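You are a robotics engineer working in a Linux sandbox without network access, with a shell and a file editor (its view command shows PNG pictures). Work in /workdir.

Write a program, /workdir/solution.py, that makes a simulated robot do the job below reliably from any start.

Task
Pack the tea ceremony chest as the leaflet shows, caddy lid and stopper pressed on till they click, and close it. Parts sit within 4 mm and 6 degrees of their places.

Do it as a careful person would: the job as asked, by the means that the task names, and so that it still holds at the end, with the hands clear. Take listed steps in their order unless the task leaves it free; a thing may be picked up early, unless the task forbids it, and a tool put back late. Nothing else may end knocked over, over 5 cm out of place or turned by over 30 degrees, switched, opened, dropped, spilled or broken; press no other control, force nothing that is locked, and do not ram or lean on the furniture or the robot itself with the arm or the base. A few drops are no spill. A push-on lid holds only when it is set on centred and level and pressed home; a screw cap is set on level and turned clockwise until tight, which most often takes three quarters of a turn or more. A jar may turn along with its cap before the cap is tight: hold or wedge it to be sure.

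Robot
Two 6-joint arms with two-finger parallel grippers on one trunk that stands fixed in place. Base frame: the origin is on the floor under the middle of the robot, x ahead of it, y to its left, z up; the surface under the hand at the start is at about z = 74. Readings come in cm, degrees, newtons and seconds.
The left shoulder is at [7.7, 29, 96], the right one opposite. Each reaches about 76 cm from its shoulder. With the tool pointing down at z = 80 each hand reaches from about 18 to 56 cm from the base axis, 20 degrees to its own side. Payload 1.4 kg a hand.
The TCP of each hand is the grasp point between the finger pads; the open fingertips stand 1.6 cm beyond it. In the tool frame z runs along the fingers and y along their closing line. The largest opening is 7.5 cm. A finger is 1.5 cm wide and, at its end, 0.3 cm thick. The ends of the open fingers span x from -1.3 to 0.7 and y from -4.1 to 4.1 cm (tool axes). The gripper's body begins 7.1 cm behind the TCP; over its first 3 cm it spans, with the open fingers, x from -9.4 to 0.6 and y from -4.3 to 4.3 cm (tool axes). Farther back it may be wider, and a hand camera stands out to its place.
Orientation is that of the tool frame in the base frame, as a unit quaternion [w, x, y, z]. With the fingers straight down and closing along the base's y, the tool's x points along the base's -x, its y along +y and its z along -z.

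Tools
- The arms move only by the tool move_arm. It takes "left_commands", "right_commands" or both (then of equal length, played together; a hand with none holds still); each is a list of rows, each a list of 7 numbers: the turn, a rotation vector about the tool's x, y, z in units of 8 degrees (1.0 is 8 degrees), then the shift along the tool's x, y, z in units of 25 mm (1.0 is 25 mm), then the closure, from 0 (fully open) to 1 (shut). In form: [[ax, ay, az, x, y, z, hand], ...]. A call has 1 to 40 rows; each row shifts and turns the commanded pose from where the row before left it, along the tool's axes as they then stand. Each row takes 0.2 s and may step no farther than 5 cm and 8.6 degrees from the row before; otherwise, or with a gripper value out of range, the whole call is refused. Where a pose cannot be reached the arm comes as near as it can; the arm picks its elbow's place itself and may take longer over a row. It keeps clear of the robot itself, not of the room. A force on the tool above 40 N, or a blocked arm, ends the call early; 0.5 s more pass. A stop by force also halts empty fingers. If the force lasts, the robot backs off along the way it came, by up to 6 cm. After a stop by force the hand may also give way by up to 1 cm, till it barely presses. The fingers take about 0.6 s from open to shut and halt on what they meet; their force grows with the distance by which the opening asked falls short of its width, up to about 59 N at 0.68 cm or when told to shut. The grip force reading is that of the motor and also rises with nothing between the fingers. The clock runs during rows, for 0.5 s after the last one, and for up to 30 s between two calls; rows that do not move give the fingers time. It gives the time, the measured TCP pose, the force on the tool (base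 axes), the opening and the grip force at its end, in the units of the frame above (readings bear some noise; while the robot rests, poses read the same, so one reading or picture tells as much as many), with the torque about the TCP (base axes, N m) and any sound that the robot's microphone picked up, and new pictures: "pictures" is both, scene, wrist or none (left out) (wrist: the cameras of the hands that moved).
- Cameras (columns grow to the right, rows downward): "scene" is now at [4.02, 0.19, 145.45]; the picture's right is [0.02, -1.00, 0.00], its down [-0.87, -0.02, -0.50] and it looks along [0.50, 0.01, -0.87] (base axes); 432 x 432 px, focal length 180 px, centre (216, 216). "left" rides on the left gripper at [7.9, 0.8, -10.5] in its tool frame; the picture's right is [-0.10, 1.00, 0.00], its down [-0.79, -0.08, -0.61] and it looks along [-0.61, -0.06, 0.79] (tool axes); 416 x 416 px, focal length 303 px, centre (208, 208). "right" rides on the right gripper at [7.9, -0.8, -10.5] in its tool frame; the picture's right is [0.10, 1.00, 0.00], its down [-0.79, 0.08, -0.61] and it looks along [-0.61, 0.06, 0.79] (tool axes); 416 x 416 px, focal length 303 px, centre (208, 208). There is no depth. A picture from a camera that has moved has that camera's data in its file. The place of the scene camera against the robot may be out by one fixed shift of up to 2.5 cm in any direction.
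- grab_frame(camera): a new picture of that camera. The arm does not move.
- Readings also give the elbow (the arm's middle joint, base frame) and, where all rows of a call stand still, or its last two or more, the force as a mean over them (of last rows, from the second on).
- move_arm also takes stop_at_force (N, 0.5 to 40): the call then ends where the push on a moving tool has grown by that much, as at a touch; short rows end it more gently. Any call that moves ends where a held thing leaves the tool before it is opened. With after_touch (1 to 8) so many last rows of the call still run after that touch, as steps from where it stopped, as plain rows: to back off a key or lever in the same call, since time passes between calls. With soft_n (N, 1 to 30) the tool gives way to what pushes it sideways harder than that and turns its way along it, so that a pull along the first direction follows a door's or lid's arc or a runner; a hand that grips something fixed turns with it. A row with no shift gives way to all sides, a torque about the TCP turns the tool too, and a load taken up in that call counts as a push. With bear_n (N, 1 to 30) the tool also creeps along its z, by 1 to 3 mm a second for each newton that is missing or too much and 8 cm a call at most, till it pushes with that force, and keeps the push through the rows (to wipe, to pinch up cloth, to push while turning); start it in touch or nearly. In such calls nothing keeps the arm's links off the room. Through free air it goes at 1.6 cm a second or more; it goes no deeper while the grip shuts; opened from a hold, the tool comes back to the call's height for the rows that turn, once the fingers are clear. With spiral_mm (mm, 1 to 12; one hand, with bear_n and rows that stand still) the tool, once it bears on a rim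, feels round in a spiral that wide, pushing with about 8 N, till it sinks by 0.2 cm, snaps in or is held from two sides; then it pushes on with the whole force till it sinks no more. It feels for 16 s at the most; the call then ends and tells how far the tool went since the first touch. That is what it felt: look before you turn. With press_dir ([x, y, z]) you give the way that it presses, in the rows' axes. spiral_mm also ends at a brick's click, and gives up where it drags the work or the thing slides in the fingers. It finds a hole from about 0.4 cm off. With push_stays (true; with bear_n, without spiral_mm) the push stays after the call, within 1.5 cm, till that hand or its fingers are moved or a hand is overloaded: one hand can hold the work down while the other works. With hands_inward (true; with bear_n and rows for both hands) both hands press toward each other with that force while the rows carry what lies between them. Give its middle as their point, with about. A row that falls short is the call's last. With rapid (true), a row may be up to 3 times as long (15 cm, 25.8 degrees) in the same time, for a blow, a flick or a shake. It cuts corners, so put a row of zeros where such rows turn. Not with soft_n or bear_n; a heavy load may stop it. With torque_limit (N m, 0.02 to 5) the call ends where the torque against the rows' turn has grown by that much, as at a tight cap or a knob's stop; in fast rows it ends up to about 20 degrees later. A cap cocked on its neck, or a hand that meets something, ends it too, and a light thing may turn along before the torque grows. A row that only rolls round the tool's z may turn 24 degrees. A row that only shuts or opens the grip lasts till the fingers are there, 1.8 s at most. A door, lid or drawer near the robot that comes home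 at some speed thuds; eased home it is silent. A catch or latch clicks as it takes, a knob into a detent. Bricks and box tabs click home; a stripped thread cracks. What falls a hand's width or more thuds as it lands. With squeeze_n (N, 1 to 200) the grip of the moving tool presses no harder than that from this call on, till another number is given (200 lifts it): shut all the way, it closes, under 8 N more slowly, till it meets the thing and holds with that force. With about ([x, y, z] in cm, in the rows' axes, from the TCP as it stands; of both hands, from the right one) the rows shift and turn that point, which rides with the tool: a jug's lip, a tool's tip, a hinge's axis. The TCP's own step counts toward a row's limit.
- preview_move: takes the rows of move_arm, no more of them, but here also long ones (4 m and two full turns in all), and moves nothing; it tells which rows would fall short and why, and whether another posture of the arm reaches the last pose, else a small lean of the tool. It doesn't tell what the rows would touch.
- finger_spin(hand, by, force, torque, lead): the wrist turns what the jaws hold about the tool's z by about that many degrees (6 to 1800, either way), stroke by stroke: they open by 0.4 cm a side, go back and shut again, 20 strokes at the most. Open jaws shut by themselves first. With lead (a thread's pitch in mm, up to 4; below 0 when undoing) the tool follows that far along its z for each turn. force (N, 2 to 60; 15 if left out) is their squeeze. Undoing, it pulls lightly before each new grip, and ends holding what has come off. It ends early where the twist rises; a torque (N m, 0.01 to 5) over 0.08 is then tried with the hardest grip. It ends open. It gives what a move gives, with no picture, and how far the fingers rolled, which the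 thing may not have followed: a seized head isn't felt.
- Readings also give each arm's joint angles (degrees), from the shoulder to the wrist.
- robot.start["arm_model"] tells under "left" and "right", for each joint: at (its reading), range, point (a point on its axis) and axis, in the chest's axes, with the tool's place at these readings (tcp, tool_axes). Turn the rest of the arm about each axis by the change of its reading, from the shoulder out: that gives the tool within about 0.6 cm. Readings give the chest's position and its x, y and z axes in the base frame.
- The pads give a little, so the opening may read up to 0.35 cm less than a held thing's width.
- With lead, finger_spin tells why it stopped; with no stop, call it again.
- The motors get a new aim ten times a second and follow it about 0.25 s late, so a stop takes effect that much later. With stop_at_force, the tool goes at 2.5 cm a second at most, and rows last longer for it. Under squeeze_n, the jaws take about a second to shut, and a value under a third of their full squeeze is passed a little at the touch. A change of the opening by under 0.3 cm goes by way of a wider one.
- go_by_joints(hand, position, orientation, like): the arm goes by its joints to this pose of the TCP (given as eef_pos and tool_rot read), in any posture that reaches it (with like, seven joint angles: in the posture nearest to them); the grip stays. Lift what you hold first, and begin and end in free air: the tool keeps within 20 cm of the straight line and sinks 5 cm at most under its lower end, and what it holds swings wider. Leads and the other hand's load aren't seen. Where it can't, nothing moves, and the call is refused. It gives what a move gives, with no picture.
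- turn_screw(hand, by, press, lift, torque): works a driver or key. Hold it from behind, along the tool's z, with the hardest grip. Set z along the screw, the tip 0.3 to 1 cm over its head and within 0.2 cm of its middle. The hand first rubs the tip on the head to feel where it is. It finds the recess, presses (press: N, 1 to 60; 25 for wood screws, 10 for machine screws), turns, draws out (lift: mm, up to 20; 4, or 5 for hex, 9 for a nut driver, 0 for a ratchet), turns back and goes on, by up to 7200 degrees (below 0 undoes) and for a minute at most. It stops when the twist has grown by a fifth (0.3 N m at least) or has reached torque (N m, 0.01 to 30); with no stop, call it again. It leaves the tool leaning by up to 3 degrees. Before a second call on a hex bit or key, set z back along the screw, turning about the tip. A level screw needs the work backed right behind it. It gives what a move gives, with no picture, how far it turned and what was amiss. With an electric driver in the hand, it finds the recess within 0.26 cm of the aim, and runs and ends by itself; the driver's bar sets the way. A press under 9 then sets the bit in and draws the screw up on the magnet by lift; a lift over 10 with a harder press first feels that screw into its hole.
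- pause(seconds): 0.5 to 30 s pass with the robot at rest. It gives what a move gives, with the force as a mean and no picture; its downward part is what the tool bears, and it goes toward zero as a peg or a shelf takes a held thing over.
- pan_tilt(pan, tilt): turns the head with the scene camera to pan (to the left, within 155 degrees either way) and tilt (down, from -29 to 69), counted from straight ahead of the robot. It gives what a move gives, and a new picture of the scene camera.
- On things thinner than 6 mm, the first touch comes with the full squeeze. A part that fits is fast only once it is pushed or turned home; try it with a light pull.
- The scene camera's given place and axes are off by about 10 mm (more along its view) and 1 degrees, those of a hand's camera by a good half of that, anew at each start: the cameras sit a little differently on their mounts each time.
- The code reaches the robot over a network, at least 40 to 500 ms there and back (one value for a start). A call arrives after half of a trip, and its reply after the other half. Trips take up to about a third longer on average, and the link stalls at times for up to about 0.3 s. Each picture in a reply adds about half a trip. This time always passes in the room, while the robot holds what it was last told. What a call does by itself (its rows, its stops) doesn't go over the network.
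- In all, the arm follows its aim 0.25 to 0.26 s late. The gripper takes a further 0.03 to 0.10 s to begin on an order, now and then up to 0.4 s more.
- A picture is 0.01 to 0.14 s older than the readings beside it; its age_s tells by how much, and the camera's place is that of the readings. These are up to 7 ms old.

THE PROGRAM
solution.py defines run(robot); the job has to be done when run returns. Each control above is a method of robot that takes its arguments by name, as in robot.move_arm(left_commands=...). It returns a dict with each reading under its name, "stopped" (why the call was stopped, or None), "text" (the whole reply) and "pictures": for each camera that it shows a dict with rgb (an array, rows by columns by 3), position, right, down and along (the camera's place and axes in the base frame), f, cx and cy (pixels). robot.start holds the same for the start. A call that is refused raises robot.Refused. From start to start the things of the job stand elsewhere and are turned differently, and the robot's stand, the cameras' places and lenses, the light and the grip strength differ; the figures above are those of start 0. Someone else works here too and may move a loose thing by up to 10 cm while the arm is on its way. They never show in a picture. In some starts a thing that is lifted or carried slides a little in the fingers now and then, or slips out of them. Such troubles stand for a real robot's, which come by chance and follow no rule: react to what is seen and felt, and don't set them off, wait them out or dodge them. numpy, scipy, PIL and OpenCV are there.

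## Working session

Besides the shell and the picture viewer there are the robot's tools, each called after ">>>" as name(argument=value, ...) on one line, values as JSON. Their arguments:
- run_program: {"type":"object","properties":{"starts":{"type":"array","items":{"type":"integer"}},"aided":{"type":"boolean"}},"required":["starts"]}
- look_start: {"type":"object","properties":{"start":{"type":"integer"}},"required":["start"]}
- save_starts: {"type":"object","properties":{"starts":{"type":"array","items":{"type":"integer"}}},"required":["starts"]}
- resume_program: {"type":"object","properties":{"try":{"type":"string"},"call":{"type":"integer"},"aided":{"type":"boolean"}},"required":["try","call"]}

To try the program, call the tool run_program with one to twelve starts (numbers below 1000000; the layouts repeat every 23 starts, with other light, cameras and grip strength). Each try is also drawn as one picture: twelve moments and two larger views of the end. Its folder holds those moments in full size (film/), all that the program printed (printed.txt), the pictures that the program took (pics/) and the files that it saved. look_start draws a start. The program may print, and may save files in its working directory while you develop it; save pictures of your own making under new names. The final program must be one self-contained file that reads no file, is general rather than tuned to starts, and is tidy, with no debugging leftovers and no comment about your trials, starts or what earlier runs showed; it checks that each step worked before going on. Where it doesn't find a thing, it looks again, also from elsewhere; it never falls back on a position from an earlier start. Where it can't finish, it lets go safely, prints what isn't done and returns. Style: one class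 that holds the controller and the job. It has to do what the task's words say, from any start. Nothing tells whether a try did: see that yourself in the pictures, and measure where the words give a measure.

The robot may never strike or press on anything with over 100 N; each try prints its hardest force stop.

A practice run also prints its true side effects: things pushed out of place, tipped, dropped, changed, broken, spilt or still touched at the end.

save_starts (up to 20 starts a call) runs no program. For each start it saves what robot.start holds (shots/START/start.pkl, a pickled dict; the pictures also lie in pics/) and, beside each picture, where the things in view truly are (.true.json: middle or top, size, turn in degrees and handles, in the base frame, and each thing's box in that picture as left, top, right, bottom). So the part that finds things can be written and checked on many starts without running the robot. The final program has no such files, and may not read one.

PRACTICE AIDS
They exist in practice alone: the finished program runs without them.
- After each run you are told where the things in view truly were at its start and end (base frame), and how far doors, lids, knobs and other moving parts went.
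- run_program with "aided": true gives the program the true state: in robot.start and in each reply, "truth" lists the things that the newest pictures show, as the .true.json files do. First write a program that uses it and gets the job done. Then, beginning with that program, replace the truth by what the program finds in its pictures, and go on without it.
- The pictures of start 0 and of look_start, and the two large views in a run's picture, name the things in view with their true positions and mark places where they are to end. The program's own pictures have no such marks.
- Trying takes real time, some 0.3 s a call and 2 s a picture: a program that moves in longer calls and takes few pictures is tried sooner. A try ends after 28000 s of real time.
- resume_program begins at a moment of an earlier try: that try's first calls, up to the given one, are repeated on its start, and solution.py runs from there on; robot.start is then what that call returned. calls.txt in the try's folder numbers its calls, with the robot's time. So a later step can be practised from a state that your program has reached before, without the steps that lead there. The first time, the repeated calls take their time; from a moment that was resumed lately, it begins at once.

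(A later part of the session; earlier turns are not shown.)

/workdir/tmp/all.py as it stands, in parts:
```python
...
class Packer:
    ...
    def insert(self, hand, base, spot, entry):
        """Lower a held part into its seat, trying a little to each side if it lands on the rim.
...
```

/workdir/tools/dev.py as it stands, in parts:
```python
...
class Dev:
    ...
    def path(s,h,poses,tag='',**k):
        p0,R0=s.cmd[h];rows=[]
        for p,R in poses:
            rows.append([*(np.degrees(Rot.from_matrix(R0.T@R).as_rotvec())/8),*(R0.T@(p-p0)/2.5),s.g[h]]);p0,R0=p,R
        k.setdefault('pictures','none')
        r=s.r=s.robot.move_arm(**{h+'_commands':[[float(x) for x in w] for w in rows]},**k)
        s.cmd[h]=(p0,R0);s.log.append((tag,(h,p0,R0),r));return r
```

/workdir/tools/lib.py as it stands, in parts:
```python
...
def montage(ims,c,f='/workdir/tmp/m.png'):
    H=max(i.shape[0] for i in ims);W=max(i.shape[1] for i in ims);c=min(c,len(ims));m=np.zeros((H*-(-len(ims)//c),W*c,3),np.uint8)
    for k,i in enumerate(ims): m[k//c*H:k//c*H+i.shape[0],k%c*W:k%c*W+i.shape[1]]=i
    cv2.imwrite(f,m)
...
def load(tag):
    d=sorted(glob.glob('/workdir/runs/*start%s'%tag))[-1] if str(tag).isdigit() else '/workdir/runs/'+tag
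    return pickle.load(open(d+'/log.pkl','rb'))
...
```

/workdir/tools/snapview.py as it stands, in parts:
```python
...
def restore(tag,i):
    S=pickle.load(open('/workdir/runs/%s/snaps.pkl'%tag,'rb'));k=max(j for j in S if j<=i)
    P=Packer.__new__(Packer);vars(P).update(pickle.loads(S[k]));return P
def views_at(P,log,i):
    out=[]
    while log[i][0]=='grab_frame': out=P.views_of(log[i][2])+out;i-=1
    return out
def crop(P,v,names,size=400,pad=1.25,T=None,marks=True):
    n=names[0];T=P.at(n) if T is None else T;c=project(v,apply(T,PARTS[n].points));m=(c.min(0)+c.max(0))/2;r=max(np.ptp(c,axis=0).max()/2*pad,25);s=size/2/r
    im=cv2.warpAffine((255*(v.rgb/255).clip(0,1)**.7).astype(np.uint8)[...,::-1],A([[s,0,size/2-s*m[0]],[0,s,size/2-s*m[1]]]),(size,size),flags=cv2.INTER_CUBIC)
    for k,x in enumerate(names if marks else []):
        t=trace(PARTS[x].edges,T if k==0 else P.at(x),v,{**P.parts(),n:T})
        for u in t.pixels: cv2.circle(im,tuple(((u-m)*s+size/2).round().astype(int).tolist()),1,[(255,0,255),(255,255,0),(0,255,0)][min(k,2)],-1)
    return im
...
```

```bash
cd /workdir && cat src/f_seeing.py src/d_paths.py
```

```text
    # ---------------------------------------------------------------------------- seeing

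    def views_of(self, reply):
        return [self.aligned(make_view(hand, reply["pictures"][hand], self.state))
                for hand in SIDE if hand in (reply.get("pictures") or {})]

    def aligned(self, view):
        """A view with its pose, colours and mask of the robot as they are now believed to have been."""
        self.advance(view.state)
        view.pose, view.gains = self.at(view.camera), self.gains.get(view.hand, view.gains)
        mask_robot(view, {hand: (self.at(hand), self.body(hand)) for hand in SIDE})
        return view

    def calibrate(self, view):
        """Find how a hand's camera sits from the outline of the fingers."""
        whole = Record(**{**vars(self.aligned(view)), "clear": view.frame})
        slope, tool = self.relation(view.hand, view.camera), self.at(view.hand)
        guesses = [np.r_[depth * (inverse(tool) @ view.pose)[:3, 2], 0, 0, 0] for depth in (-1.4, -0.7, 0, 0.7, 1.4)]
        fits = [fit(view.hand, finger_edges(view.state.opening[view.hand]), tool @ nudge(guess),
                    slope @ self.covariance @ slope.T + FIT_FLOOR, [whole], {}) for guess in guesses]
        guess, found = max(zip(guesses, fits), key=lambda pair: pair[1].match)
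        self.update(slope, found.information, found.pull + found.information @ guess, 0.98)

    def track(self, name, view):
        """Refine a part's pose in a view.  True: it is there; False: it is not; None: out of sight."""
        slope, view.pose = self.relation(name, view.camera), self.at(view.camera)
        found = fit(name, PARTS[name].edges, self.at(name), slope @ self.covariance @ slope.T + FIT_FLOOR,
                    [view], self.parts())
        if found is None or found.count < 14 or (found.share < 0.25 and found.count < 60):
            return None
        if found.match < (0.2 if name == "board" else 0.42) or found.surprise > 6:
            return False
        self.update(slope, found.information, found.pull)
        view.pose = self.at(view.camera)
        return True

    def review(self, views, names):
        """Go through earlier views again and fit these parts in each."""
        now = self.state
        for view in views:
            self.aligned(view)
            for name in names:
                self.track(name, view)
        self.advance(now)

    def find_board(self, reply):
        view = make_view("scene", reply["pictures"]["scene"], self.state)
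        mask_robot(view, {hand: (self.at(hand), self.body(hand)) for hand in SIDE})
        view.gains = white_balance([view])
        guesses = rectangle_guesses("board", [view], [100 * likeness(view.rgb * view.gains, ["green"])], TABLE + 1)
        if guesses and colour_shares("board", shifted(guesses[0], -UP), [view], {})[0] > 0.2:
            self.put("board", shifted(guesses[0], -UP))
            self.loosen("board", (1.5, 1.5, 0), (0, 0, 2 * DEG))
        return "board" in self.nodes

    def candidates(self, name, views, near=None, within=16):
        """Fits of a part in some views, anywhere on the table or near a point; the best one first."""
        if name in RIMS:
            fits = box_fits(name, views, self.parts(name, *self.contents(name)))
        else:
            wanted = (abs(MAP_POINTS - self.at("board")[:2, 3] - (5, 0)) < (28, 62)).all(-1)
            fits = small_fits(name, views, self.parts(name), wanted & (near is None or norm(MAP_POINTS - near[:2]) < within))
        return sorted((found for found in fits if found.score > 0.2), key=lambda found: -found.score)

    def accept(self, name, fits, least):
        """Take up the best of some fits, if it is good enough."""
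        good = [found for found in fits if found.score > least]
        if good:
            self.rest(name, max(good, key=lambda found: found.score).pose)
        return bool(good)

    def rest(self, name, T):
        """Take a part to lie loose at about this pose, and quite upright if it is nearly so on level ground."""
        shape, board = PARTS[name], self.at("board")
        if name in REVERSIBLE and T[2, 2] < 0:
            T = turned_over(name, T, (np.pi, 0, 0))
        if name == "chest" and T[0, 0] < 0:
            T = T @ yawed(np.pi)
        floor = ground(board, apply(T, 0.7 * shape.points[shape.points[:, 2] < 0.1]))
        if tilt_of(T) < (7 if shape.round else 2) * DEG and np.ptp(floor) == 0 and abs(T[2, 3] - floor[0]) < 0.35:
            self.put(name, yawed(yaw_of(T), (*apply(T, shape.middle)[:2], floor[0])), "board")
            self.loosen(name, (0.25, 0.25, 0.04), (0.3 * DEG, 0.3 * DEG, DEG))
        else:
            self.put(name, T, "board")
            self.shake(name, 0.25)

    def shake(self, name, by):
        """Allow that a part has moved and turned by about so much; in a hand it stays between the pads."""
        shape, carrier = PARTS[name], self.nodes[name].parent
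        if carrier in SIDE:
            self.loosen(name, by * np.array([1, 0.1, 1]), by * np.array([0.1, 0.4, 0.1]), self.at(carrier) @ pose(PAD))
        else:
            size = shape.high - shape.middle
            self.loosen(name, by, 0.6 * by / np.sqrt(size @ size - size ** 2), self.at(name) @ pose(shape.middle))

    def look(self, *hands):
        """Fresh views from some hands; the board shows where their cameras truly are."""
        views = [view for hand in hands for view in self.views_of(self.robot.grab_frame(camera=hand))]
        for view in views:
            self.track("board", view)
        return views

    def confirm(self, name, views):
        """Follow a part in fresh views, also if it has moved a little.  False: not there; None: out of sight."""
        shape, T, known, slot = PARTS[name], self.at(name), self.parts(name), self.nodes[name].slot
        kept, best = self.covariance[slot, slot].copy(), None
        for by in (0, 0.4, 1.2):
            self.shake(name, by)
            slopes = [self.relation(name, view.camera) for view in views]
            fits = [fit(name, shape.edges, T, slope @ self.covariance @ slope.T + FIT_FLOOR, [view], known)
                    for slope, view in zip(slopes, views)]
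            self.covariance[slot, slot] = kept
            counts = np.array([found.count if found else 0 for found in fits])
            hits = counts * [found.match if found else 0 for found in fits]
            match = hits.sum() / (counts.sum() + 6) - 0.1 * np.sqrt(by)
            if best is None or match > best[0]:
                best = match, by, np.argsort(-hits)
            if match > 0.62:
                break
        match, by, order = best
        if match < 0.36:
            return None if counts.sum() < 25 else False
        self.shake(name, by)
        return any([self.track(name, views[k]) for k in order])

    def tour(self):
        """Lead both hands over the table and collect their views."""
        views = []
        for step in range(len(LOOKOUTS)):
            goals = {hand: joints_for(hand, lookout(hand, step + 3 * (hand == "left"))) for hand in SIDE}
            reply = self.follow({hand: paced(hand, np.linspace(self.state.q[hand], goal, 12))
                                 for hand, goal in goals.items()}, pictures="wrist")
            views += self.views_of(reply)
            for arm in self.arms.values():
                arm.opening = WIDE
        return views

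    def survey(self):
        """Look the table over; learn the errors of the cameras and arms, and where the parts lie."""
        views = self.views_of(self.robot.start)
        for hand, arm in self.arms.items():
            self.anchor(hand)
            arm.opening = 3.0
        views += self.tour()
        self.follow({hand: paced(hand, np.linspace(self.state.q[hand], joints_for(hand, parked(hand, 65)), 12))
                     for hand in SIDE})
        if not any(self.find_board(self.note(self.robot.pan_tilt(pan=pan, tilt=tilt)))
                   for pan, tilt in ((0, 60), (0, 50), (15, 60), (-15, 60))):
            raise RuntimeError("the work board is not in sight")
        self.make_map(views)
        for name in PARTS:
            if name not in self.nodes and not self.examine(name, views):
                self.search(name)

    def make_map(self, views):
        self.gains = {hand: white_balance([view for view in views if view.hand == hand]) for hand in SIDE}
        now = self.state
        for view in views[:4]:
            self.calibrate(view)
        self.advance(now)
        doubt = self.covariance.copy()
        self.review(views, ["board"])
        for name in ("board", *RIMS):
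            if name == "board" or self.accept(name, self.candidates(name, views), 0.4):
                self.covariance[:len(doubt)] = self.covariance[:, :len(doubt)] = 0
                self.covariance[:len(doubt), :len(doubt)] = 0.1 * doubt
                self.review(views, list(self.parts())[::-1])
        for name in PARTS:
            if name not in self.nodes:
                self.accept(name, self.candidates(name, views), SURE)

    def inspect(self, name, point, spread, distances):
        """Views of the surroundings of a point from three sides."""
        views = []
        for _ in range(3):
            for hand in sorted(SIDE, key=lambda hand: norm(point - shoulder(hand))):
                eyes = [view.pose[:3, 3] for view in views]
                if self.watch(hand, point + directions(40) * (spread, spread, 0), name, distances, eyes):
                    views += self.look(hand)
                    break
        self.review(views, list(self.parts(name)))
        return views

    def examine(self, name, views, near=None):
        """Find a part in some views, with a close look at each place that leaves doubt."""
        fits = []
        for found in self.candidates(name, views, near)[:3]:
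            point = apply(found.pose, PARTS[name].middle)
            fits += [found] if found.score > SURE else self.candidates(name, self.inspect(name, point, 2, (19, 23, 28)), point, 7)
            if self.accept(name, fits, SURE):
                return True
        return self.accept(name, fits, 0.42)

    def search(self, name):
        """Find a part that is not where it was: near that place first, then all over the table."""
        if name in self.nodes:
            near = np.r_[self.at(name)[:2, 3], TABLE + 3]
            if self.examine(name, self.inspect(name, near, 9, (30, 36)), near):
                return
        for hand in SIDE:
            self.travel(hand, lookout(hand, 2))
        views = self.tour()
        self.review(views, list(self.parts(name)))
        if not self.examine(name, views):
            raise RuntimeError("the %s is nowhere to be seen" % name)

# ---------------------------------------------------------------------------------- paths

WIDE = 7.5
OPEN_HAND = hand_balls(WIDE)
SQUEEZE = 30.0
ARM_GAP = 2.8

# Friction holds a joint within a band round its command: half the band's width with no load, how
# little is known of its two edges, and how unevenly a moving joint comes to rest at an edge.
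BAND = np.array([0.23, 0.18, 0.08, 0.4, 0.42, 0.38]) * DEG
BAND_DOUBT = (np.multiply.outer(np.square([0.08, 0.3, 0.3, 0.35, 0.2, 0.15]), [[1, 1], [1, 1]])
              + np.multiply.outer(np.square([0.06, 0.2, 0.12, 0.12, 0.1, 0.1]), [[1, -1], [-1, 1]])) * DEG ** 2
LANDING = np.array([0.05, 0.12, 0.1, 0.13, 0.13, 0.15]) * DEG

# N m for each radian that a joint is held off its command.
STIFFNESS = np.array([80.0, 80, 80, 10, 10, 10])

# Hand poses for looking over the table: bearing (inward), radius, height, heading, pitch.
LOOKOUTS = [(30, 38, 97, 0, 5), (45, 26, 96, 0, 0), (0, 23, 96, 0, 0), (-42, 25, 96, 0, 0),
            (-28, 45, 96, 0, 12), (-4, 46, 96, 0, 13), (20, 47, 96, 0, 15), (36, 49, 96, 0, 19),
            (12, 44, 95, 75, 12), (-25, 44, 95, 85, 10), (-25, 30, 95, 90, 10), (20, 36, 95, -85, 15)]


def from_polar(hand, bearing, radius, height, heading, pitch, roll=0.0):
    """A tool pose given round the shoulder; the heading counts from the bearing."""
    x, y, _ = shoulder(hand)
    return aim((x + radius * np.cos(bearing), y + radius * np.sin(bearing), height), bearing + heading, pitch, roll)


def to_polar(hand, T):
    x, y, _ = T[:3, 3] - shoulder(hand)
    bearing = np.arctan2(y, x)
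    return np.array([bearing, np.hypot(x, y), T[2, 3], wrap(yaw_of(T) - bearing),
                     np.arctan2(-T[2, 0], -T[2, 2]), np.arcsin(T[2, 1])])


def lookout(hand, index):
    bearing, radius, height, heading, pitch = LOOKOUTS[index % len(LOOKOUTS)]
    inward = -SIDE[hand] * DEG
    return from_polar(hand, bearing * inward, radius, height, heading * inward, pitch * DEG)


def parked(hand, outward=15):
    return from_polar(hand, SIDE[hand] * outward * DEG, 27, 96, 0, 10 * DEG)


def read_state(reply, before):
    """Motor angles, the side of its play that each joint is on, and the openings."""
    state = Record(q={}, play={}, strains={}, opening={hand: reply[hand + "_grip_width"] for hand in SIDE})
    for hand in SIDE:
        q = np.delete(reply[hand + "_joint angles"], 2) * DEG
        tool, _, twists = forward(hand, q)
        lever = (adjoint(pose(-tool[:3, 3])) @ twists)[:3]
        finer = np.linalg.solve(lever @ lever.T + 60 * np.eye(3), reply[hand + "_eef_pos"] - tool[:3, 3])
        state.q[hand] = q + lever.T @ finer
        state.play[hand] = np.zeros(6) if before is None else np.clip(
            before.play[hand] + (state.q[hand] - before.q[hand]) / (0.2 * DEG), -1, 1)
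        state.strains[hand] = strains(hand, state.q[hand], state.play[hand])
    return state


def paced(hand, path, speed=1.0):
    """A joint path cut into rows: gentle at both ends, and up to speed times a full row between."""
    path = np.asarray(path)
    tools = [forward(hand, q)[0] for q in path]
    steps = np.array([twist_of(inverse(a) @ b) for a, b in zip(tools, tools[1:])])
    turns = np.maximum(norm(steps[:, 3:]), 0.8 * abs(np.diff(path, axis=0)).max(1))
    gone = np.r_[0, np.cumsum(np.maximum(norm(steps[:, :3]) / 4.5, turns / (7.8 * DEG)) + 1e-6)]
    fine = np.linspace(0, gone[-1], 200)
    rate = np.minimum(speed, np.sqrt(0.003 + np.minimum(0.6 * fine, 0.3 * (gone[-1] - fine))))
    clock = np.cumsum(gone[-1] / len(fine) / rate)
    marks = np.interp(np.linspace(0, clock[-1], int(clock[-1]) + 2)[1:], clock, fine)
    return list(np.array([np.interp(marks, gone, joint) for joint in path.T]).T)


def rows_between(hand, path, opening):
    """Rows for move_arm that lead the commanded pose along a joint path."""
    tools, rows = [forward(hand, q)[0] for q in path], []
    for here, goal in zip(tools, tools[1:]):
        whole = twist_of(inverse(here) @ goal)
        for left in range(int(max(norm(whole[:3]) / 4.95, norm(whole[3:]) / (8.5 * DEG))) + 1, 0, -1):
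            step = twist_of(inverse(here) @ goal) / left
            rows.append(np.r_[step[3:] / (8 * DEG), step[:3] / 2.5, np.clip(1 - opening / WIDE, 0, 1)].tolist())
            here = here @ nudge(step)
    return rows


def cheapest_step(effect, error, doubt):
    """The joint steps that mend most of an error, given that each joint that moves lands a little off.

    The columns of effect tell what each joint does; doubt holds its scatter going down and going up.
    """
    best, least = np.zeros(6), error @ error
    for choice in range(1, 64):
        moving = (choice >> np.arange(6)) % 2
        columns = effect * moving
        step = np.linalg.solve(columns.T @ columns + 100 * np.eye(6), columns.T @ error)
        cost = ((columns @ step - error) ** 2).sum() + ((columns * np.where(step < 0, *doubt)) ** 2).sum()
        if cost < least:
            best, least = step, cost
    return best
```

```bash
cd /workdir && cat src/g_motion.py src/h_plan.py; cat tools/n.sh tools/build.sh tools/snapview.py; ls tries 2>/dev/null | tail -8; ls
```

```text
    # ---------------------------------------------------------------------------- motion

    def anchor(self, hand):
        """Give an arm in free air a known command again, by an absolute move to where it is."""
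        arm, q = self.arms[hand], self.state.q[hand]
        T = forward(hand, q)[0]
        turn = twist_of(T)[3:]
        quaternion = np.r_[np.cos(norm(turn) / 2), unit(turn) * np.sin(norm(turn) / 2)]
        with suppress(self.robot.Refused):
            self.note(self.robot.go_by_joints(hand=hand, position=T[:3, 3].tolist(), orientation=quaternion.tolist(),
                                              like=np.insert(q / DEG, 2, 0).tolist()))
            arm.command, arm.lost = q, False

    def send(self, commands, **options):
        """Play a list of joint commands for each of the given hands."""
        rows = {hand: rows_between(hand, [self.arms[hand].command, *path], self.arms[hand].opening)
                for hand, path in commands.items()}
        length = max(map(len, rows.values()))
        for own in rows.values():
            own += [[0.0] * 6 + own[-1][6:]] * (length - len(own))
        for first in range(0, length, 40):
            reply = self.note(self.robot.move_arm(**{hand + "_commands": own[first:first + 40]
                                                     for hand, own in rows.items()}, **options))
            short = bool(reply["stopped"]) or any("out of reach" in key for key in reply)
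            if short:
                break
        for hand, path in commands.items():
            arm = self.arms[hand]
            arm.command = self.state.q[hand] if short else path[-1]
            arm.lost |= short
        for hand, arm in self.arms.items():
            name = self.held(hand)
            if name and self.state.opening[hand] < max(arm.width - 0.6, 0.3 * arm.width):
                self.attach(name, "board")
                raise RuntimeError("the %s slipped out of the fingers" % name)
        if short:
            raise RuntimeError("an arm was stopped on its way")
        return reply

    def leads(self, hand, q):
        """How far each joint's command must be ahead of it to move it down, and to move it up."""
        load = strains(hand, q, 0)[2]
        return np.outer([-1, 1], BAND + 0.07 * DEG * abs(load)) + 0.025 * DEG * load + self.arms[hand].leads.T

    def follow(self, paths, free=True, rest=0, **options):
        """Move through lists of motor angles, commanding each joint ahead by its friction."""
        commands, ways, before = {}, {}, self.state.q
        for hand, path in paths.items():
            commands[hand], way = [], np.zeros(6)
            for q, step in zip(path, np.diff([before[hand], *path], axis=0)):
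                way = np.where(abs(step) > 0.02 * DEG, np.sign(step), way * (step * way > 0))
                down, up = self.leads(hand, q)
                commands[hand].append(q + (up + down) / 2 + way * (up - down) / 2)
            commands[hand] += commands[hand][-1:] * rest
            ways[hand] = way
        reply = self.send(commands, **options)
        for hand in paths:
            self.learn_friction(hand, ways[hand], self.state.q[hand] - before[hand], free)
        return reply

    def learn_friction(self, hand, way, gone, free):
        """After a move in free air, note how far behind its command each joint came to rest."""
        arm, q = self.arms[hand], self.state.q[hand]
        keep = np.exp(-0.02 - abs(gone).max() / (60 * DEG))
        arm.leads, arm.doubt = keep * arm.leads, keep ** 2 * arm.doubt + (1 - keep ** 2) * BAND_DOUBT
        for j, misses in enumerate((arm.command - q - self.leads(hand, q)).T):
            slid = abs(gone[j]) > 0.15 * DEG and abs(gone).max() < 4 * DEG
            edge = int((gone[j] if slid else way[j] or misses.sum()) > 0)
            if free and (slid or way[j] or misses.prod() > 0):
                gain = arm.doubt[j, edge] / (arm.doubt[j, edge, edge] + LANDING[j] ** 2)
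                arm.leads[j] += gain * misses[edge]
                arm.doubt[j] -= np.outer(gain, arm.doubt[j, edge])

    def levers(self, hand, point):
        """How each joint shifts a point of the tool and turns the tool, in base axes."""
        tool, _, twists = forward(hand, self.state.q[hand])
        return adjoint(pose(-apply(tool, point))) @ twists

    def settle(self, hand, goal, point, tolerances, tries, slant=UP):
        """Creep up on a tool pose till a point of the tool is close to its place: across a slant, along it, and in angle."""
        wanted = forward(hand, self.reach(hand, goal))[0]
        scale = np.diag(1 / np.repeat(tolerances, (2, 1, 2, 1)))
        scale[:2, 2] = -slant[:2] / tolerances[0]
        for _ in range(tries):
            q = self.state.q[hand]
            tool = forward(hand, q)[0]
            error = scale @ np.r_[apply(wanted, point) - apply(tool, point), twist_of(wanted @ inverse(tool))[3:]]
            doubt = np.sqrt(self.arms[hand].doubt.diagonal(0, 1, 2).T + LANDING ** 2)
            step = cheapest_step(scale @ self.levers(hand, point), error, 0.6 * doubt)
            if norm(error) < 1.5 or not step.any():
                break
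            self.follow({hand: [q + 0.7 * step, q + step]}, rest=1)

    def reach(self, hand, T):
        q = self.motor_joints(hand, T)
        if joint_room(q) < 0.5 * DEG:
            raise RuntimeError("the %s hand cannot reach %s" % (hand, T[:3, 3].round()))
        return q

    def line(self, hand, *goals, speed=0.35, free=True):
        """Move the tool along straight lines through some poses."""
        path = [self.state.q[hand]]
        for start, goal in zip((self.at(hand), *goals), goals):
            step = twist_of(inverse(start) @ goal)
            path += [self.reach(hand, start @ nudge(step * share)) for share in np.linspace(0, 1, 7)[1:]]
        self.make_way(hand, path[2::2], ARM_GAP - 0.8)
        self.follow({hand: paced(hand, path, speed)}, free, rest=1)

    def route(self, hand, goal):
        """The lowest arched joint path to a goal that keeps the hand and its load clear of the parts."""
        name, start, base = self.held(hand), self.state.q[hand], self.at(hand + " base")
        balls, parts, best = hand_balls(self.state.opening[hand]), self.parts(name), (-1.0, None)
        if name:
            balls = np.vstack([balls, np.pad(apply(self.nodes[name].local, PARTS[name].points), ((0, 0), (0, 1)))])
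        for height in TABLE + np.arange(6, 37, 3):
            path = rounded([start, raised(hand, start, height), raised(hand, goal, height), goal])
            tools = np.array([base @ forward(hand, q + self.arms[hand].errors[0])[0] for q in path])
            away = norm(tools[:, None, :2, 3] - tools[[0, -1], :2, 3])
            room = np.minimum(gaps(tools, balls, parts), apply(tools, balls[:, :3])[..., 2] - TABLE - 7).min(1)
            spare = (room - np.minimum(2.5, (room[[0, -1]] + 0.25 * away - 0.3).min(1))).min()
            best = max(best, (spare, path), key=lambda pair: pair[0])
            if spare >= 0:
                break
        if best[1] is None:
            raise RuntimeError("the %s hand has no free way" % hand)
        return best[1]

    def arm_gap(self, hand, path, others=()):
        """How near an arm comes, along a joint path, to the other one: as it stands, and at some other angles."""
        own, other = (np.vstack([arm_balls(arm, q, OPEN_HAND) for q in angles])
                      for arm, angles in ((hand, path), (OTHER[hand], [self.state.q[OTHER[hand]], *others])))
        return (cdist(own[:, :3], other[:, :3]) - own[:, 3:] - other[:, 3]).min()

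    def make_way(self, hand, path, gap):
        """Park the other arm if it is idle and near a joint path of this one."""
        if not self.held(OTHER[hand]) and self.arm_gap(hand, path) < gap:
            self.park(OTHER[hand])

    def travel(self, hand, T):
        """Take a hand over the parts to a pose."""
        if self.arms[hand].lost:
            self.anchor(hand)
        path = self.route(hand, self.reach(hand, T))
        self.make_way(hand, path, ARM_GAP)
        self.follow({hand: paced(hand, path, 0.6 if self.held(hand) else 0.9)}, rest=1)
        self.anchor(hand)

    def park(self, hand):
        """Swing an idle arm out to its own side, by the way that leaves it most room."""
        if self.arms[hand].lost:
            self.anchor(hand)
        q, goal = self.state.q[hand], joints_for(hand, parked(hand))
        up, out = raised(hand, q, TABLE + 17) - q, np.eye(6)[0] * np.clip(goal[0] - q[0], -25 * DEG, 0)

        def room(path):
            tools = np.array([self.at(hand) @ inverse(forward(hand, q)[0]) @ forward(hand, step)[0] for step in path])
            return min(self.arm_gap(hand, path) - 1.5, gaps(tools, OPEN_HAND, self.parts()).min(), 2)

        paths = [rounded([q, q + first, q + up + out, goal]) for first in (up, up + out / 3, up + out, out / 3, out)]
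        self.follow({hand: paced(hand, max(paths, key=lambda path: room(path[2:]) + room(path[6:])))})

    def set_opening(self, hand, opening):
        self.arms[hand].opening = min(opening, WIDE)
        self.send({hand: [self.arms[hand].command]}, squeeze_n=SQUEEZE)

    def relax(self, hand):
        """Take the strain off an arm that bears on something."""
        self.send({hand: [self.state.q[hand]]})

    # -------------------------------------------------------------------------- planning

    def prices(self, hand, tools, opening, rise, parts, margin=0.05):
        """How awkward each of a stack of tool poses is: infinite if it, or the way up from it, cannot be had."""
        to_base = inverse(self.at(hand + " base"))
        q = np.array([joints_for(hand, to_base @ shifted(tools, height * UP)) for height in (0, rise)])
        room = joint_room(q - self.arms[hand].errors[0]).min(0)
        able = (room > 4 * DEG) & (tools[..., 2, 2] < -0.3)
        result = np.full(room.shape, np.inf)
        if able.any():
            tools, balls = tools[able], hand_balls(min(opening, WIDE))
            near = {name: T for name, T in parts.items() if distance(name, T, tools[:, :3, 3]).min() < 16}
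            spare = gaps(tools, balls, near) - 0.05 * (-balls[:, 2]).clip(0)
            spare = np.array([spare[:, balls[:, 2] > 0.5].min(1), spare[:, balls[:, 2] < 0.5].min(1)])
            result[able] = (np.where(spare.min(0) > margin, 2.5 * ((1 - spare).clip(0) ** 2).sum(0), np.inf)
                            + 1.5 * (1 - room[able] / (25 * DEG)).clip(0) ** 2 + 2 * abs(tools[:, 2, 1])
                            + 0.15 * abs(q[0][able] - self.state.q[hand]).max(-1) + 0.2 * abs(q[0][able][:, 5]))
        return result

    def options(self, name, T):
        """The price of holding a part at a pose: by hand, by grip, and by the part's symmetries."""
        ways, parts = grips(name), self.parts(name)
        tools, rise = T @ symmetries(name) @ ways.tools[:, None], rise_for(name, T, parts)
        result = np.empty((2, *tools.shape[:2]))
        for k, hand in enumerate(SIDE):
            for width in set(ways.widths):
                result[k, ways.widths == width] = self.prices(hand, tools[ways.widths == width], width + SLACK, rise, parts)
        return result + ways.prices[:, None] / 2

    def plan(self, name, goals):
        """The first move on the cheapest way to bring a part to one of some poses, or None.

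        Gives the hand, the tool's pose in the part's frame, the width there, and where to set the part down.
        """
        here, targets, stops = self.options(name, self.at(name)), list(goals), None
        onward = [self.options(name, goal).min(-1) for goal in goals]
        for _ in range(2):
            if (here.min(-1) + onward).min() < 9 or name == "chest":
                break
            stops = stops or [(let_go, *[self.options(name, T).min(-1) for T in (let_go, rest)[:1 + (name in MARKS)]])
                              for let_go, rest in stages(name, self.at(name), self.parts(name), self.reserved)]
            least = np.min(onward, 0)
            onward += [stop[1] + (stop[-1] + least).min() + 1 for stop in stops]
            targets += [stop[0] for stop in stops]
        total = here.min(-1) + onward
        target, side, way = np.unravel_index(total.argmin(), total.shape)
        if np.isfinite(total.min()):
            return Record(hand=list(SIDE)[side], tool=symmetries(name)[here[side, way].argmin()] @ grips(name).tools[way],
                          width=grips(name).widths[way], number=target, target=targets[target], last=target < len(goals))

    def watch(self, hand, points, name, distances=(19, 23, 28, 34), eyes=(), others=()):
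        """Bring a hand's camera to where it best sees some points of a part, from another side than some eyes.

        The other arm may be about to pass through some joint angles; the first of them is the one to watch.
        """
        middle, parts = points.mean(0), self.parts(name)
        bearing, mount = to_polar(hand, pose(middle))[0], self.nodes[hand + " camera"].local
        tools = np.array([aim(middle, bearing + heading * DEG, pitch * DEG) @ pose(-apply(mount, far * np.array([aside, -0.17, 1])))
                          for heading in range(-100, 101, 20) for pitch in range(-30, 51, 10)
                          for far in distances for aside in (-0.3, 0, 0.3)])
        prices = 0.3 * self.prices(hand, tools, WIDE, 0, {})
        able = np.isfinite(prices) & (tools[:, 2, 3] > TABLE + 11)
        tools, places = tools[able], apply(tools[able], mount[:3, 3][None])
        sight, reach = unit(points - places), norm(points - places)
        other = self.body(OTHER[hand], *others[:1], fingers=True)
        offsets = other[:, :3] - places
        along = sight @ np.swapaxes(offsets, 1, 2)
        depth = along.clip(0, reach[..., None])
        blocked = (norm(offsets)[:, None] ** 2 + depth * (depth - 2 * along) < other[:, 3].clip(0.6) ** 2).any(-1)
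        alike = np.max([unit(middle - places[:, 0]) @ unit(middle - eye) for eye in (middle, *eyes)], 0).clip(0.5)
        prices = prices[able] + 3 * blocked.mean(1) + 0.04 * reach.mean(1) + 1.5 * alike
        best, least = None, np.inf
        for k in np.argsort(prices):
            if prices[k] > least - 0.1:
                break
            price = prices[k] + 3 * (hidden(points, places[k, 0], parts) & ~blocked[k]).mean()
            q = self.motor_joints(hand, tools[k])
            if (price < least and gaps(tools[k], OPEN_HAND, self.parts()).min() > 2.5
                    and self.arm_gap(hand, [q], others) > ARM_GAP + 0.5
                    and (not self.held(OTHER[hand]) or self.arm_gap(hand, self.route(hand, q)[2:]) > ARM_GAP - 0.5)):
                best, least = tools[k], price
        if best is not None:
            self.arms[hand].opening = WIDE
            self.travel(hand, best)
        return best is not None

#!/bin/sh
# n.sh run [first last]: short notes
awk -v a=${2:-0} -v b=${3:-99999} '$1+0>=a && $1+0<=b' /workdir/runs/$1/notes.txt | grep -v -e " cand " -e clear_away -e "see chest" | sed -E 's/ [0-9]+s +/ /; s/\[ +/[/g; s/ +\]/]/g; s/ +/ /g; s/([ [-])0\.([0-9])/\1.\2/g'
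#!/bin/sh
# build.sh [final]
cd /workdir
if [ "$1" = final ]; then cat src/[a-y]_*.py > solution.py; else cat src/[a-y]_*.py $@ src/z_dev.py > solution.py; fi
python -m py_compile solution.py && wc -l solution.py
from lib import *
import lib
def restore(tag,i):
    S=pickle.load(open('/workdir/runs/%s/snaps.pkl'%tag,'rb'));k=max(j for j in S if j<=i)
    P=Packer.__new__(Packer);vars(P).update(pickle.loads(S[k]));return P
def views_at(P,log,i):
    out=[]
    while log[i][0]=='grab_frame': out=P.views_of(log[i][2])+out;i-=1
    return out
def crop(P,v,names,size=400,pad=1.25,T=None,marks=True):
    n=names[0];T=P.at(n) if T is None else T;c=project(v,apply(T,PARTS[n].points));m=(c.min(0)+c.max(0))/2;r=max(np.ptp(c,axis=0).max()/2*pad,25);s=size/2/r
    im=cv2.warpAffine((255*(v.rgb/255).clip(0,1)**.7).astype(np.uint8)[...,::-1],A([[s,0,size/2-s*m[0]],[0,s,size/2-s*m[1]]]),(size,size),flags=cv2.INTER_CUBIC)
    for k,x in enumerate(names if marks else []):
        t=trace(PARTS[x].edges,T if k==0 else P.at(x),v,{**P.parts(),n:T})
        for u in t.pixels: cv2.circle(im,tuple(((u-m)*s+size/2).round().astype(int).tolist()),1,[(255,0,255),(255,255,0),(0,255,0)][min(k,2)],-1)
    return im
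if __name__=='__main__':
    tag=sys.argv[1];names=sys.argv[2].split(',');log=load(tag);ims=[]
    for i in map(int,sys.argv[3:]):
        P=restore(tag,i)
        for v in views_at(P,log,i): ims.append(crop(P,v,names,int(os.environ.get('size',380)),float(os.environ.get('pad',1.35))))
    montage(ims,4)
__pycache__
old
pics
runs
shots
solution.py
src
start0
tmp
tools
```

```bash
cd /workdir && ls runs | tail -5; for s in 0 11 13; do echo S$s; tools/n.sh 019_start$s | awk '/== stopper/,/== pad/' | grep -e press -e ODD -e SITS -e home -e lowered -e ' pick ' | cut -c1-170; done; cat tools/lib.py
```

```text
018_start0
019_start0
019_start11
019_start13
019_start19
S0
385 pick stopper right h1.7 p25 last at [65.02 -34.06 74.] t0 TRUE [63.8, -33.7, 75.1] 0
416 @lowered tool [.04 .12 -.06] F [-1.9, -1.2, 2.0] bel [.04 .08 -.06] t0.5 TRUE [-.1 0. .08] t0
417 @press 3 tool [.02 .11 -.09] F [-.2, -1.7, 2.6] bel [.02 .08 -.09] t0.5 TRUE [-.1 0. .08] t0
418 @press 6 tool [0. .07 -.12] F [.2, -.3, 3.4] bel [0. .04 -.12] t0.5 TRUE [-.1 0. .08] t0
419 @press 10 tool [-.06 .03 -.18] F [.8, .4, 8.3] bel [-.06 0. -.18] t0.4 TRUE [-.1 0. .08] t0
420 ODD {'heard': 'snap'}
420 @press 14 tool [-.12 -.06 -.28] F [-1.4, -1.2, 12.4] bel [-.14 -.1 -.28] t0.2 TRUE [-.1 0. .08] t0
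421 ODD {'heard': 'pop'}
421 @press 18 tool [-.16 -.06 -.34] F [-.3, -.6, 17.6] bel [-.17 -.09 -.34] t0.2 TRUE [-.1 0. .08] t0
422 ODD {'heard': 'snap'}
422 @press 23 tool [-.33 -.24 -.51] F [-.1, -.1, 20.2] bel [-.35 -.28 -.51] t0.7 TRUE [-.1 0. -.02] t0
423 @press 28 tool [-.57 -.42 -.92] F [.4, .0, 22.4] bel [-.61 -.47 -.93] t1.5 TRUE [-.1 0. -.02] t0
424 ODD {'heard': 'pop'}
428 SITS stopper True bel [.01 -.04 .05] t0.7 TRUE [0. 0. .08] t0
S11
242 pick stopper right h1.7 p10 last at [43.52 -34.54 75.08] t3 TRUE [43.8, -34.9, 76.1] 0
287 ODD {'heard': 'snap'}
287 @lowered tool [-.05 .03 .04] F [-1.7, -2.8, .6] bel [-.02 -.09 .03] t1.4 TRUE [.1 .01 .08] t1
288 @press 3 tool [-.03 .03 -.01] F [.1, 1.4, 3.0] bel [.01 -.09 -.01] t1.4 TRUE [.1 .01 -.02] t1
289 @press 6 tool [-.04 .03 -.04] F [-1.2, -.9, 5.3] bel [-.01 -.1 -.05] t1.4 TRUE [.09 .11 -.02] t1
290 @press 10 tool [-.08 -.01 -.13] F [.8, 1.1, 9.9] bel [-.05 -.13 -.13] t1.3 TRUE [.1 .01 -.02] t1
291 @press 14 tool [-.12 -.04 -.18] F [1.5, 1.4, 11.1] bel [-.08 -.17 -.18] t1.3 TRUE [0. 0. -.02] t1
292 @press 18 tool [-.16 -.1 -.27] F [.2, -.8, 17.0] bel [-.12 -.24 -.27] t1.2 TRUE [0. 0. -.02] t1
293 @press 23 tool [-.22 -.09 -.35] F [1.3, 1.1, 20.9] bel [-.19 -.24 -.35] t1.1 TRUE [0. 0. -.02] t1
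294 @press 28 tool [-.47 -.23 -.65] F [2.2, 1.1, 25.5] bel [-.44 -.41 -.65] t1.1 TRUE [0. 0. -.02] t1
299 SITS stopper True bel [-.07 -.15 .01] t1.2 TRUE [0. 0. -.02] t0
S13
192 pick stopper right h1.7 p10 last at [36.96 -29.1 75.] t0 TRUE [37.7, -28.9, 76.1] 0
230 @lowered tool [.11 .15 .24] F [3.3, 2.4, .4] bel [.01 .1 .24] t1.4 TRUE [-.1 .1 .38] t1
231 @home tool [.11 .11 -.1] F [.3, .1, 1.3] bel [.01 .07 -.1] t1.7 TRUE [0. 0. .08] t1
232 @press 3 tool [.08 .07 -.16] F [1.5, .7, 2.1] bel [-.02 .03 -.16] t1.5 TRUE [0. 0. .08] t1
233 ODD {'heard': 'snap'}
233 @press 6 tool [-.02 .01 -.28] F [.9, 1.1, 4.0] bel [-.13 -.04 -.28] t1.3 TRUE [0. -.1 -.02] t1
234 @press 10 tool [-.06 .01 -.38] F [-.8, -.2, 7.4] bel [-.18 -.04 -.38] t1.1 TRUE [0. -.1 -.02] t1
235 @press 14 tool [-.09 -.01 -.42] F [-.5, .5, 10.3] bel [-.2 -.06 -.43] t1.1 TRUE [0. -.1 -.02] t1
236 @press 18 tool [-.11 -.03 -.49] F [.3, .3, 14.5] bel [-.23 -.08 -.49] t0.9 TRUE [0. 0. -.02] t1
237 @press 23 tool [-.27 -.14 -.69] F [1.0, 3.8, 19.8] bel [-.4 -.19 -.7] t0.6 TRUE [0. 0. -.02] t1
238 @press 28 tool [-.42 -.22 -.86] F [1.4, 2.5, 24.2] bel [-.55 -.28 -.87] t0.2 TRUE [0. 0. -.02] t0
243 SITS stopper True bel [-.11 -.09 -.03] t0.2 TRUE [0. 0. -.02] t0
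import sys,glob,pickle,time,os
sys.path.insert(0,'/workdir/tools')
os.environ['OMP_NUM_THREADS']='1';os.environ['OPENBLAS_NUM_THREADS']='1'
_s=''.join(open(f).read() for f in sorted(glob.glob('/workdir/src/[a-y]_*.py')));open('/workdir/tmp/all.py','w').write(_s);exec(compile(_s,'/workdir/tmp/all.py','exec'));cv2.setNumThreads(1)
np.set_printoptions(precision=2,suppress=True,linewidth=170)
A=np.array
def overlay(view,traces,s=2,crop=None):
    im=cv2.resize(view.rgb.clip(0,255).astype(np.uint8),None,fx=s,fy=s,interpolation=cv2.INTER_CUBIC)[:,:,::-1].copy()
    for t in traces:
        for u,o in zip(t.pixels,t.outline):
            x,y=np.round((u+.5)*s-.5).astype(int);im[y:y+1+(s>1.5),x:x+1+(s>1.5)]=(255,0,255) if o else (255,255,0)
    return im
def montage(ims,c,f='/workdir/tmp/m.png'):
    H=max(i.shape[0] for i in ims);W=max(i.shape[1] for i in ims);c=min(c,len(ims));m=np.zeros((H*-(-len(ims)//c),W*c,3),np.uint8)
    for k,i in enumerate(ims): m[k//c*H:k//c*H+i.shape[0],k%c*W:k%c*W+i.shape[1]]=i
    cv2.imwrite(f,m)
def qpose(r,h):
    from scipy.spatial.transform import Rotation as Rot
    w,x,y,z=r[h+'_tool_rot'];return pose(r[h+'_eef_pos'],Rot.from_quat([x,y,z,w]).as_rotvec())
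def rawview(pic,T):
    cl=np.pad(np.ones(np.array(pic['rgb'].shape[:2])-6,np.float32),3)
    return Record(rgb=cv2.GaussianBlur(pic['rgb'].astype(np.float32),(0,0),.6),pose=T,focal=pic['f'],centre=A([pic['cx'],pic['cy']])-.5,clear=cl,gains=np.ones(3))

SH={'tea chest':'chest','matcha bowl':'bowl','purple pad':'pad','red caddy':'caddy','black tube':'tube','bamboo whisk':'whisk','blue sweets jar':'jar','pink holder':'holder','linen roll':'linen','upper tier':'tier','scoop case':'case','folded hand fan':'fan','chest lid':'lid','caddy lid':'cap','straw stopper':'stopper','green work board':'board'}
def load(tag):
    d=sorted(glob.glob('/workdir/runs/*start%s'%tag))[-1] if str(tag).isdigit() else '/workdir/runs/'+tag
    return pickle.load(open(d+'/log.pkl','rb'))
def first_truth(l):
    T={}
    for n,k,r in l[::-1]:
        for t in r.get('truth') or []:
            if t['name'] in SH: T[SH[t['name']]]=t
    return T
def tpose(n,t):
    z=t['foot_top_z'][0];return yawed((t['yaw']+90)*DEG*(not PARTS[n].round),[*t['centre'][:2],z])
```

```bash
cd /workdir && for s in 0 11 13; do echo S$s; tools/n.sh 019_start$s | awk '/== tube pack/,/== bowl/' | grep -e "see tube" -e ' pick ' | head -14 | cut -c1-150; done
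```

```text
S0
50 pick tube right h3.7 p-10 last at [37.34 -36.8 74.46] t16 TRUE [36.3, -37.4, 76.9] 16
53 see tube True r67/165 
55 see tube True r70/194 
59 see tube True r24/164 r57/161 r61/148 
67 see tube True l90/18 r52/163 l92/18 r53/164 l95/19 r53/163 bel [-.08 .18 9.38] t3.0 TRUE [-.11 .24 8.98] t3
70 see tube True l59/26 r49/164 l55/28 r54/166 l61/23 r57/164 bel [-.1 -.03 1.32] t0.2 TRUE [-.21 .05 .98] t0
75 see tube True l47/25 r49/163 l65/30 r62/163 l71/29 r59/167 bel [.21 -.08 1.31] t1.3 TRUE [-.01 .14 .48] t1
85 see tube True l49/19 r63/163 l58/19 r64/163 l69/25 r63/163 bel [.18 -.03 .95] t1.9 TRUE [-.01 .14 .08] t1
95 see tube True l56/23 r68/162 bel [.12 -.05 1.02] t1.8 TRUE [-.11 .14 .18] t1
104 see tube True l45/23 r60/162 l51/23 r61/165 l65/23 r61/163 bel [.14 -.13 .9] t0.7 TRUE [-.11 .04 .08] t1
108 see tube True l48/24 r59/160 l48/25 r60/166 l55/27 r65/158 bel [.2 -.17 1.15] t0.6 TRUE [.09 .14 .18] t1
118 see tube True l44/32 r64/159 l69/43 r67/161 l57/24 r67/162 bel [.38 -.17 .91] t1.3 TRUE [.09 .04 -.02] t2
132 see tube True l45/36 r53/163 l70/43 r65/163 l73/44 r63/163 bel [.03 .18 .15] t2.9 TRUE [.09 .24 .08] t2
142 see tube True l53/36 r56/166 l59/38 r62/169 l68/40 r64/169 bel [.04 .32 1.05] t1.8 TRUE [.19 .24 .88] t3
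S11
80 pick tube left h3.7 p50 last at [31.07 -26.48 75.01] t0 TRUE [31.5, -26.8, 77.5] 0
83 see tube True l60/167 l60/167 l61/167 
85 see tube True l66/175 
93 see tube True l84/60 
99 see tube True - l82/137 bel [-0. -.4 9.59] t0.4 TRUE [-.02 -.46 9.48] t2
102 see tube True r34/26 l67/139 r48/28 l69/138 r51/29 l69/138 bel [-.06 -.27 1.57] t0.3 TRUE [-.12 -.36 1.48] t1
109 see tube True r68/25 l67/139 bel [.05 -.16 .93] t0.7 TRUE [-.02 -.26 .78] t2
116 see tube True l61/136 r72/67 bel [.1 -.16 -.11] t1.1 TRUE [-.02 -.16 -.02] t0
S13
50 pick tube right h3.7 p45 last at [62.04 -36.22 74.47] t17 TRUE [63.2, -36.3, 76.9] 17
53 see tube True r80/156 
55 see tube True r77/166 
61 see tube True r86/138 
67 see tube True l77/30 r76/139 bel [.14 -.26 9.71] t2.4 TRUE [.3 -.3 9.58] t1
70 see tube True l66/33 r63/138 l73/34 r66/140 l75/33 r66/138 bel [-.09 -.05 1.35] t1.0 TRUE [-0. -.2 1.18] t3
76 see tube True l57/35 r65/139 l66/35 r69/138 l67/35 r70/138 bel [.1 .14 .93] t0.9 TRUE [.2 0. .78] t3
83 see tube True l66/60 r63/133 l64/60 r62/133 l62/59 r64/133 bel [-.02 -.02 -.03] t1.1 TRUE [-0. -.1 -.02] t0
```

```bash
cd /workdir/tools && cat > ../tmp/v1.py <<'E'
import sys;sys.path.insert(0,'/workdir/tools')
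from snapview import *
ims=[]
for tag,calls in (('019_start0',(55,59)),('019_start11',(85,109)),('019_start13',(55,76))):
    log=load(tag)
    for i in calls:
        P=restore(tag,i);v=views_at(P,log,i)[-1]
        ims+= [crop(P,v,['tube'],380,1.3,marks=False),crop(P,v,['tube'],380,1.3)]
montage(ims,4)
E
python ../tmp/v1.py
```

```text
(no output)
```

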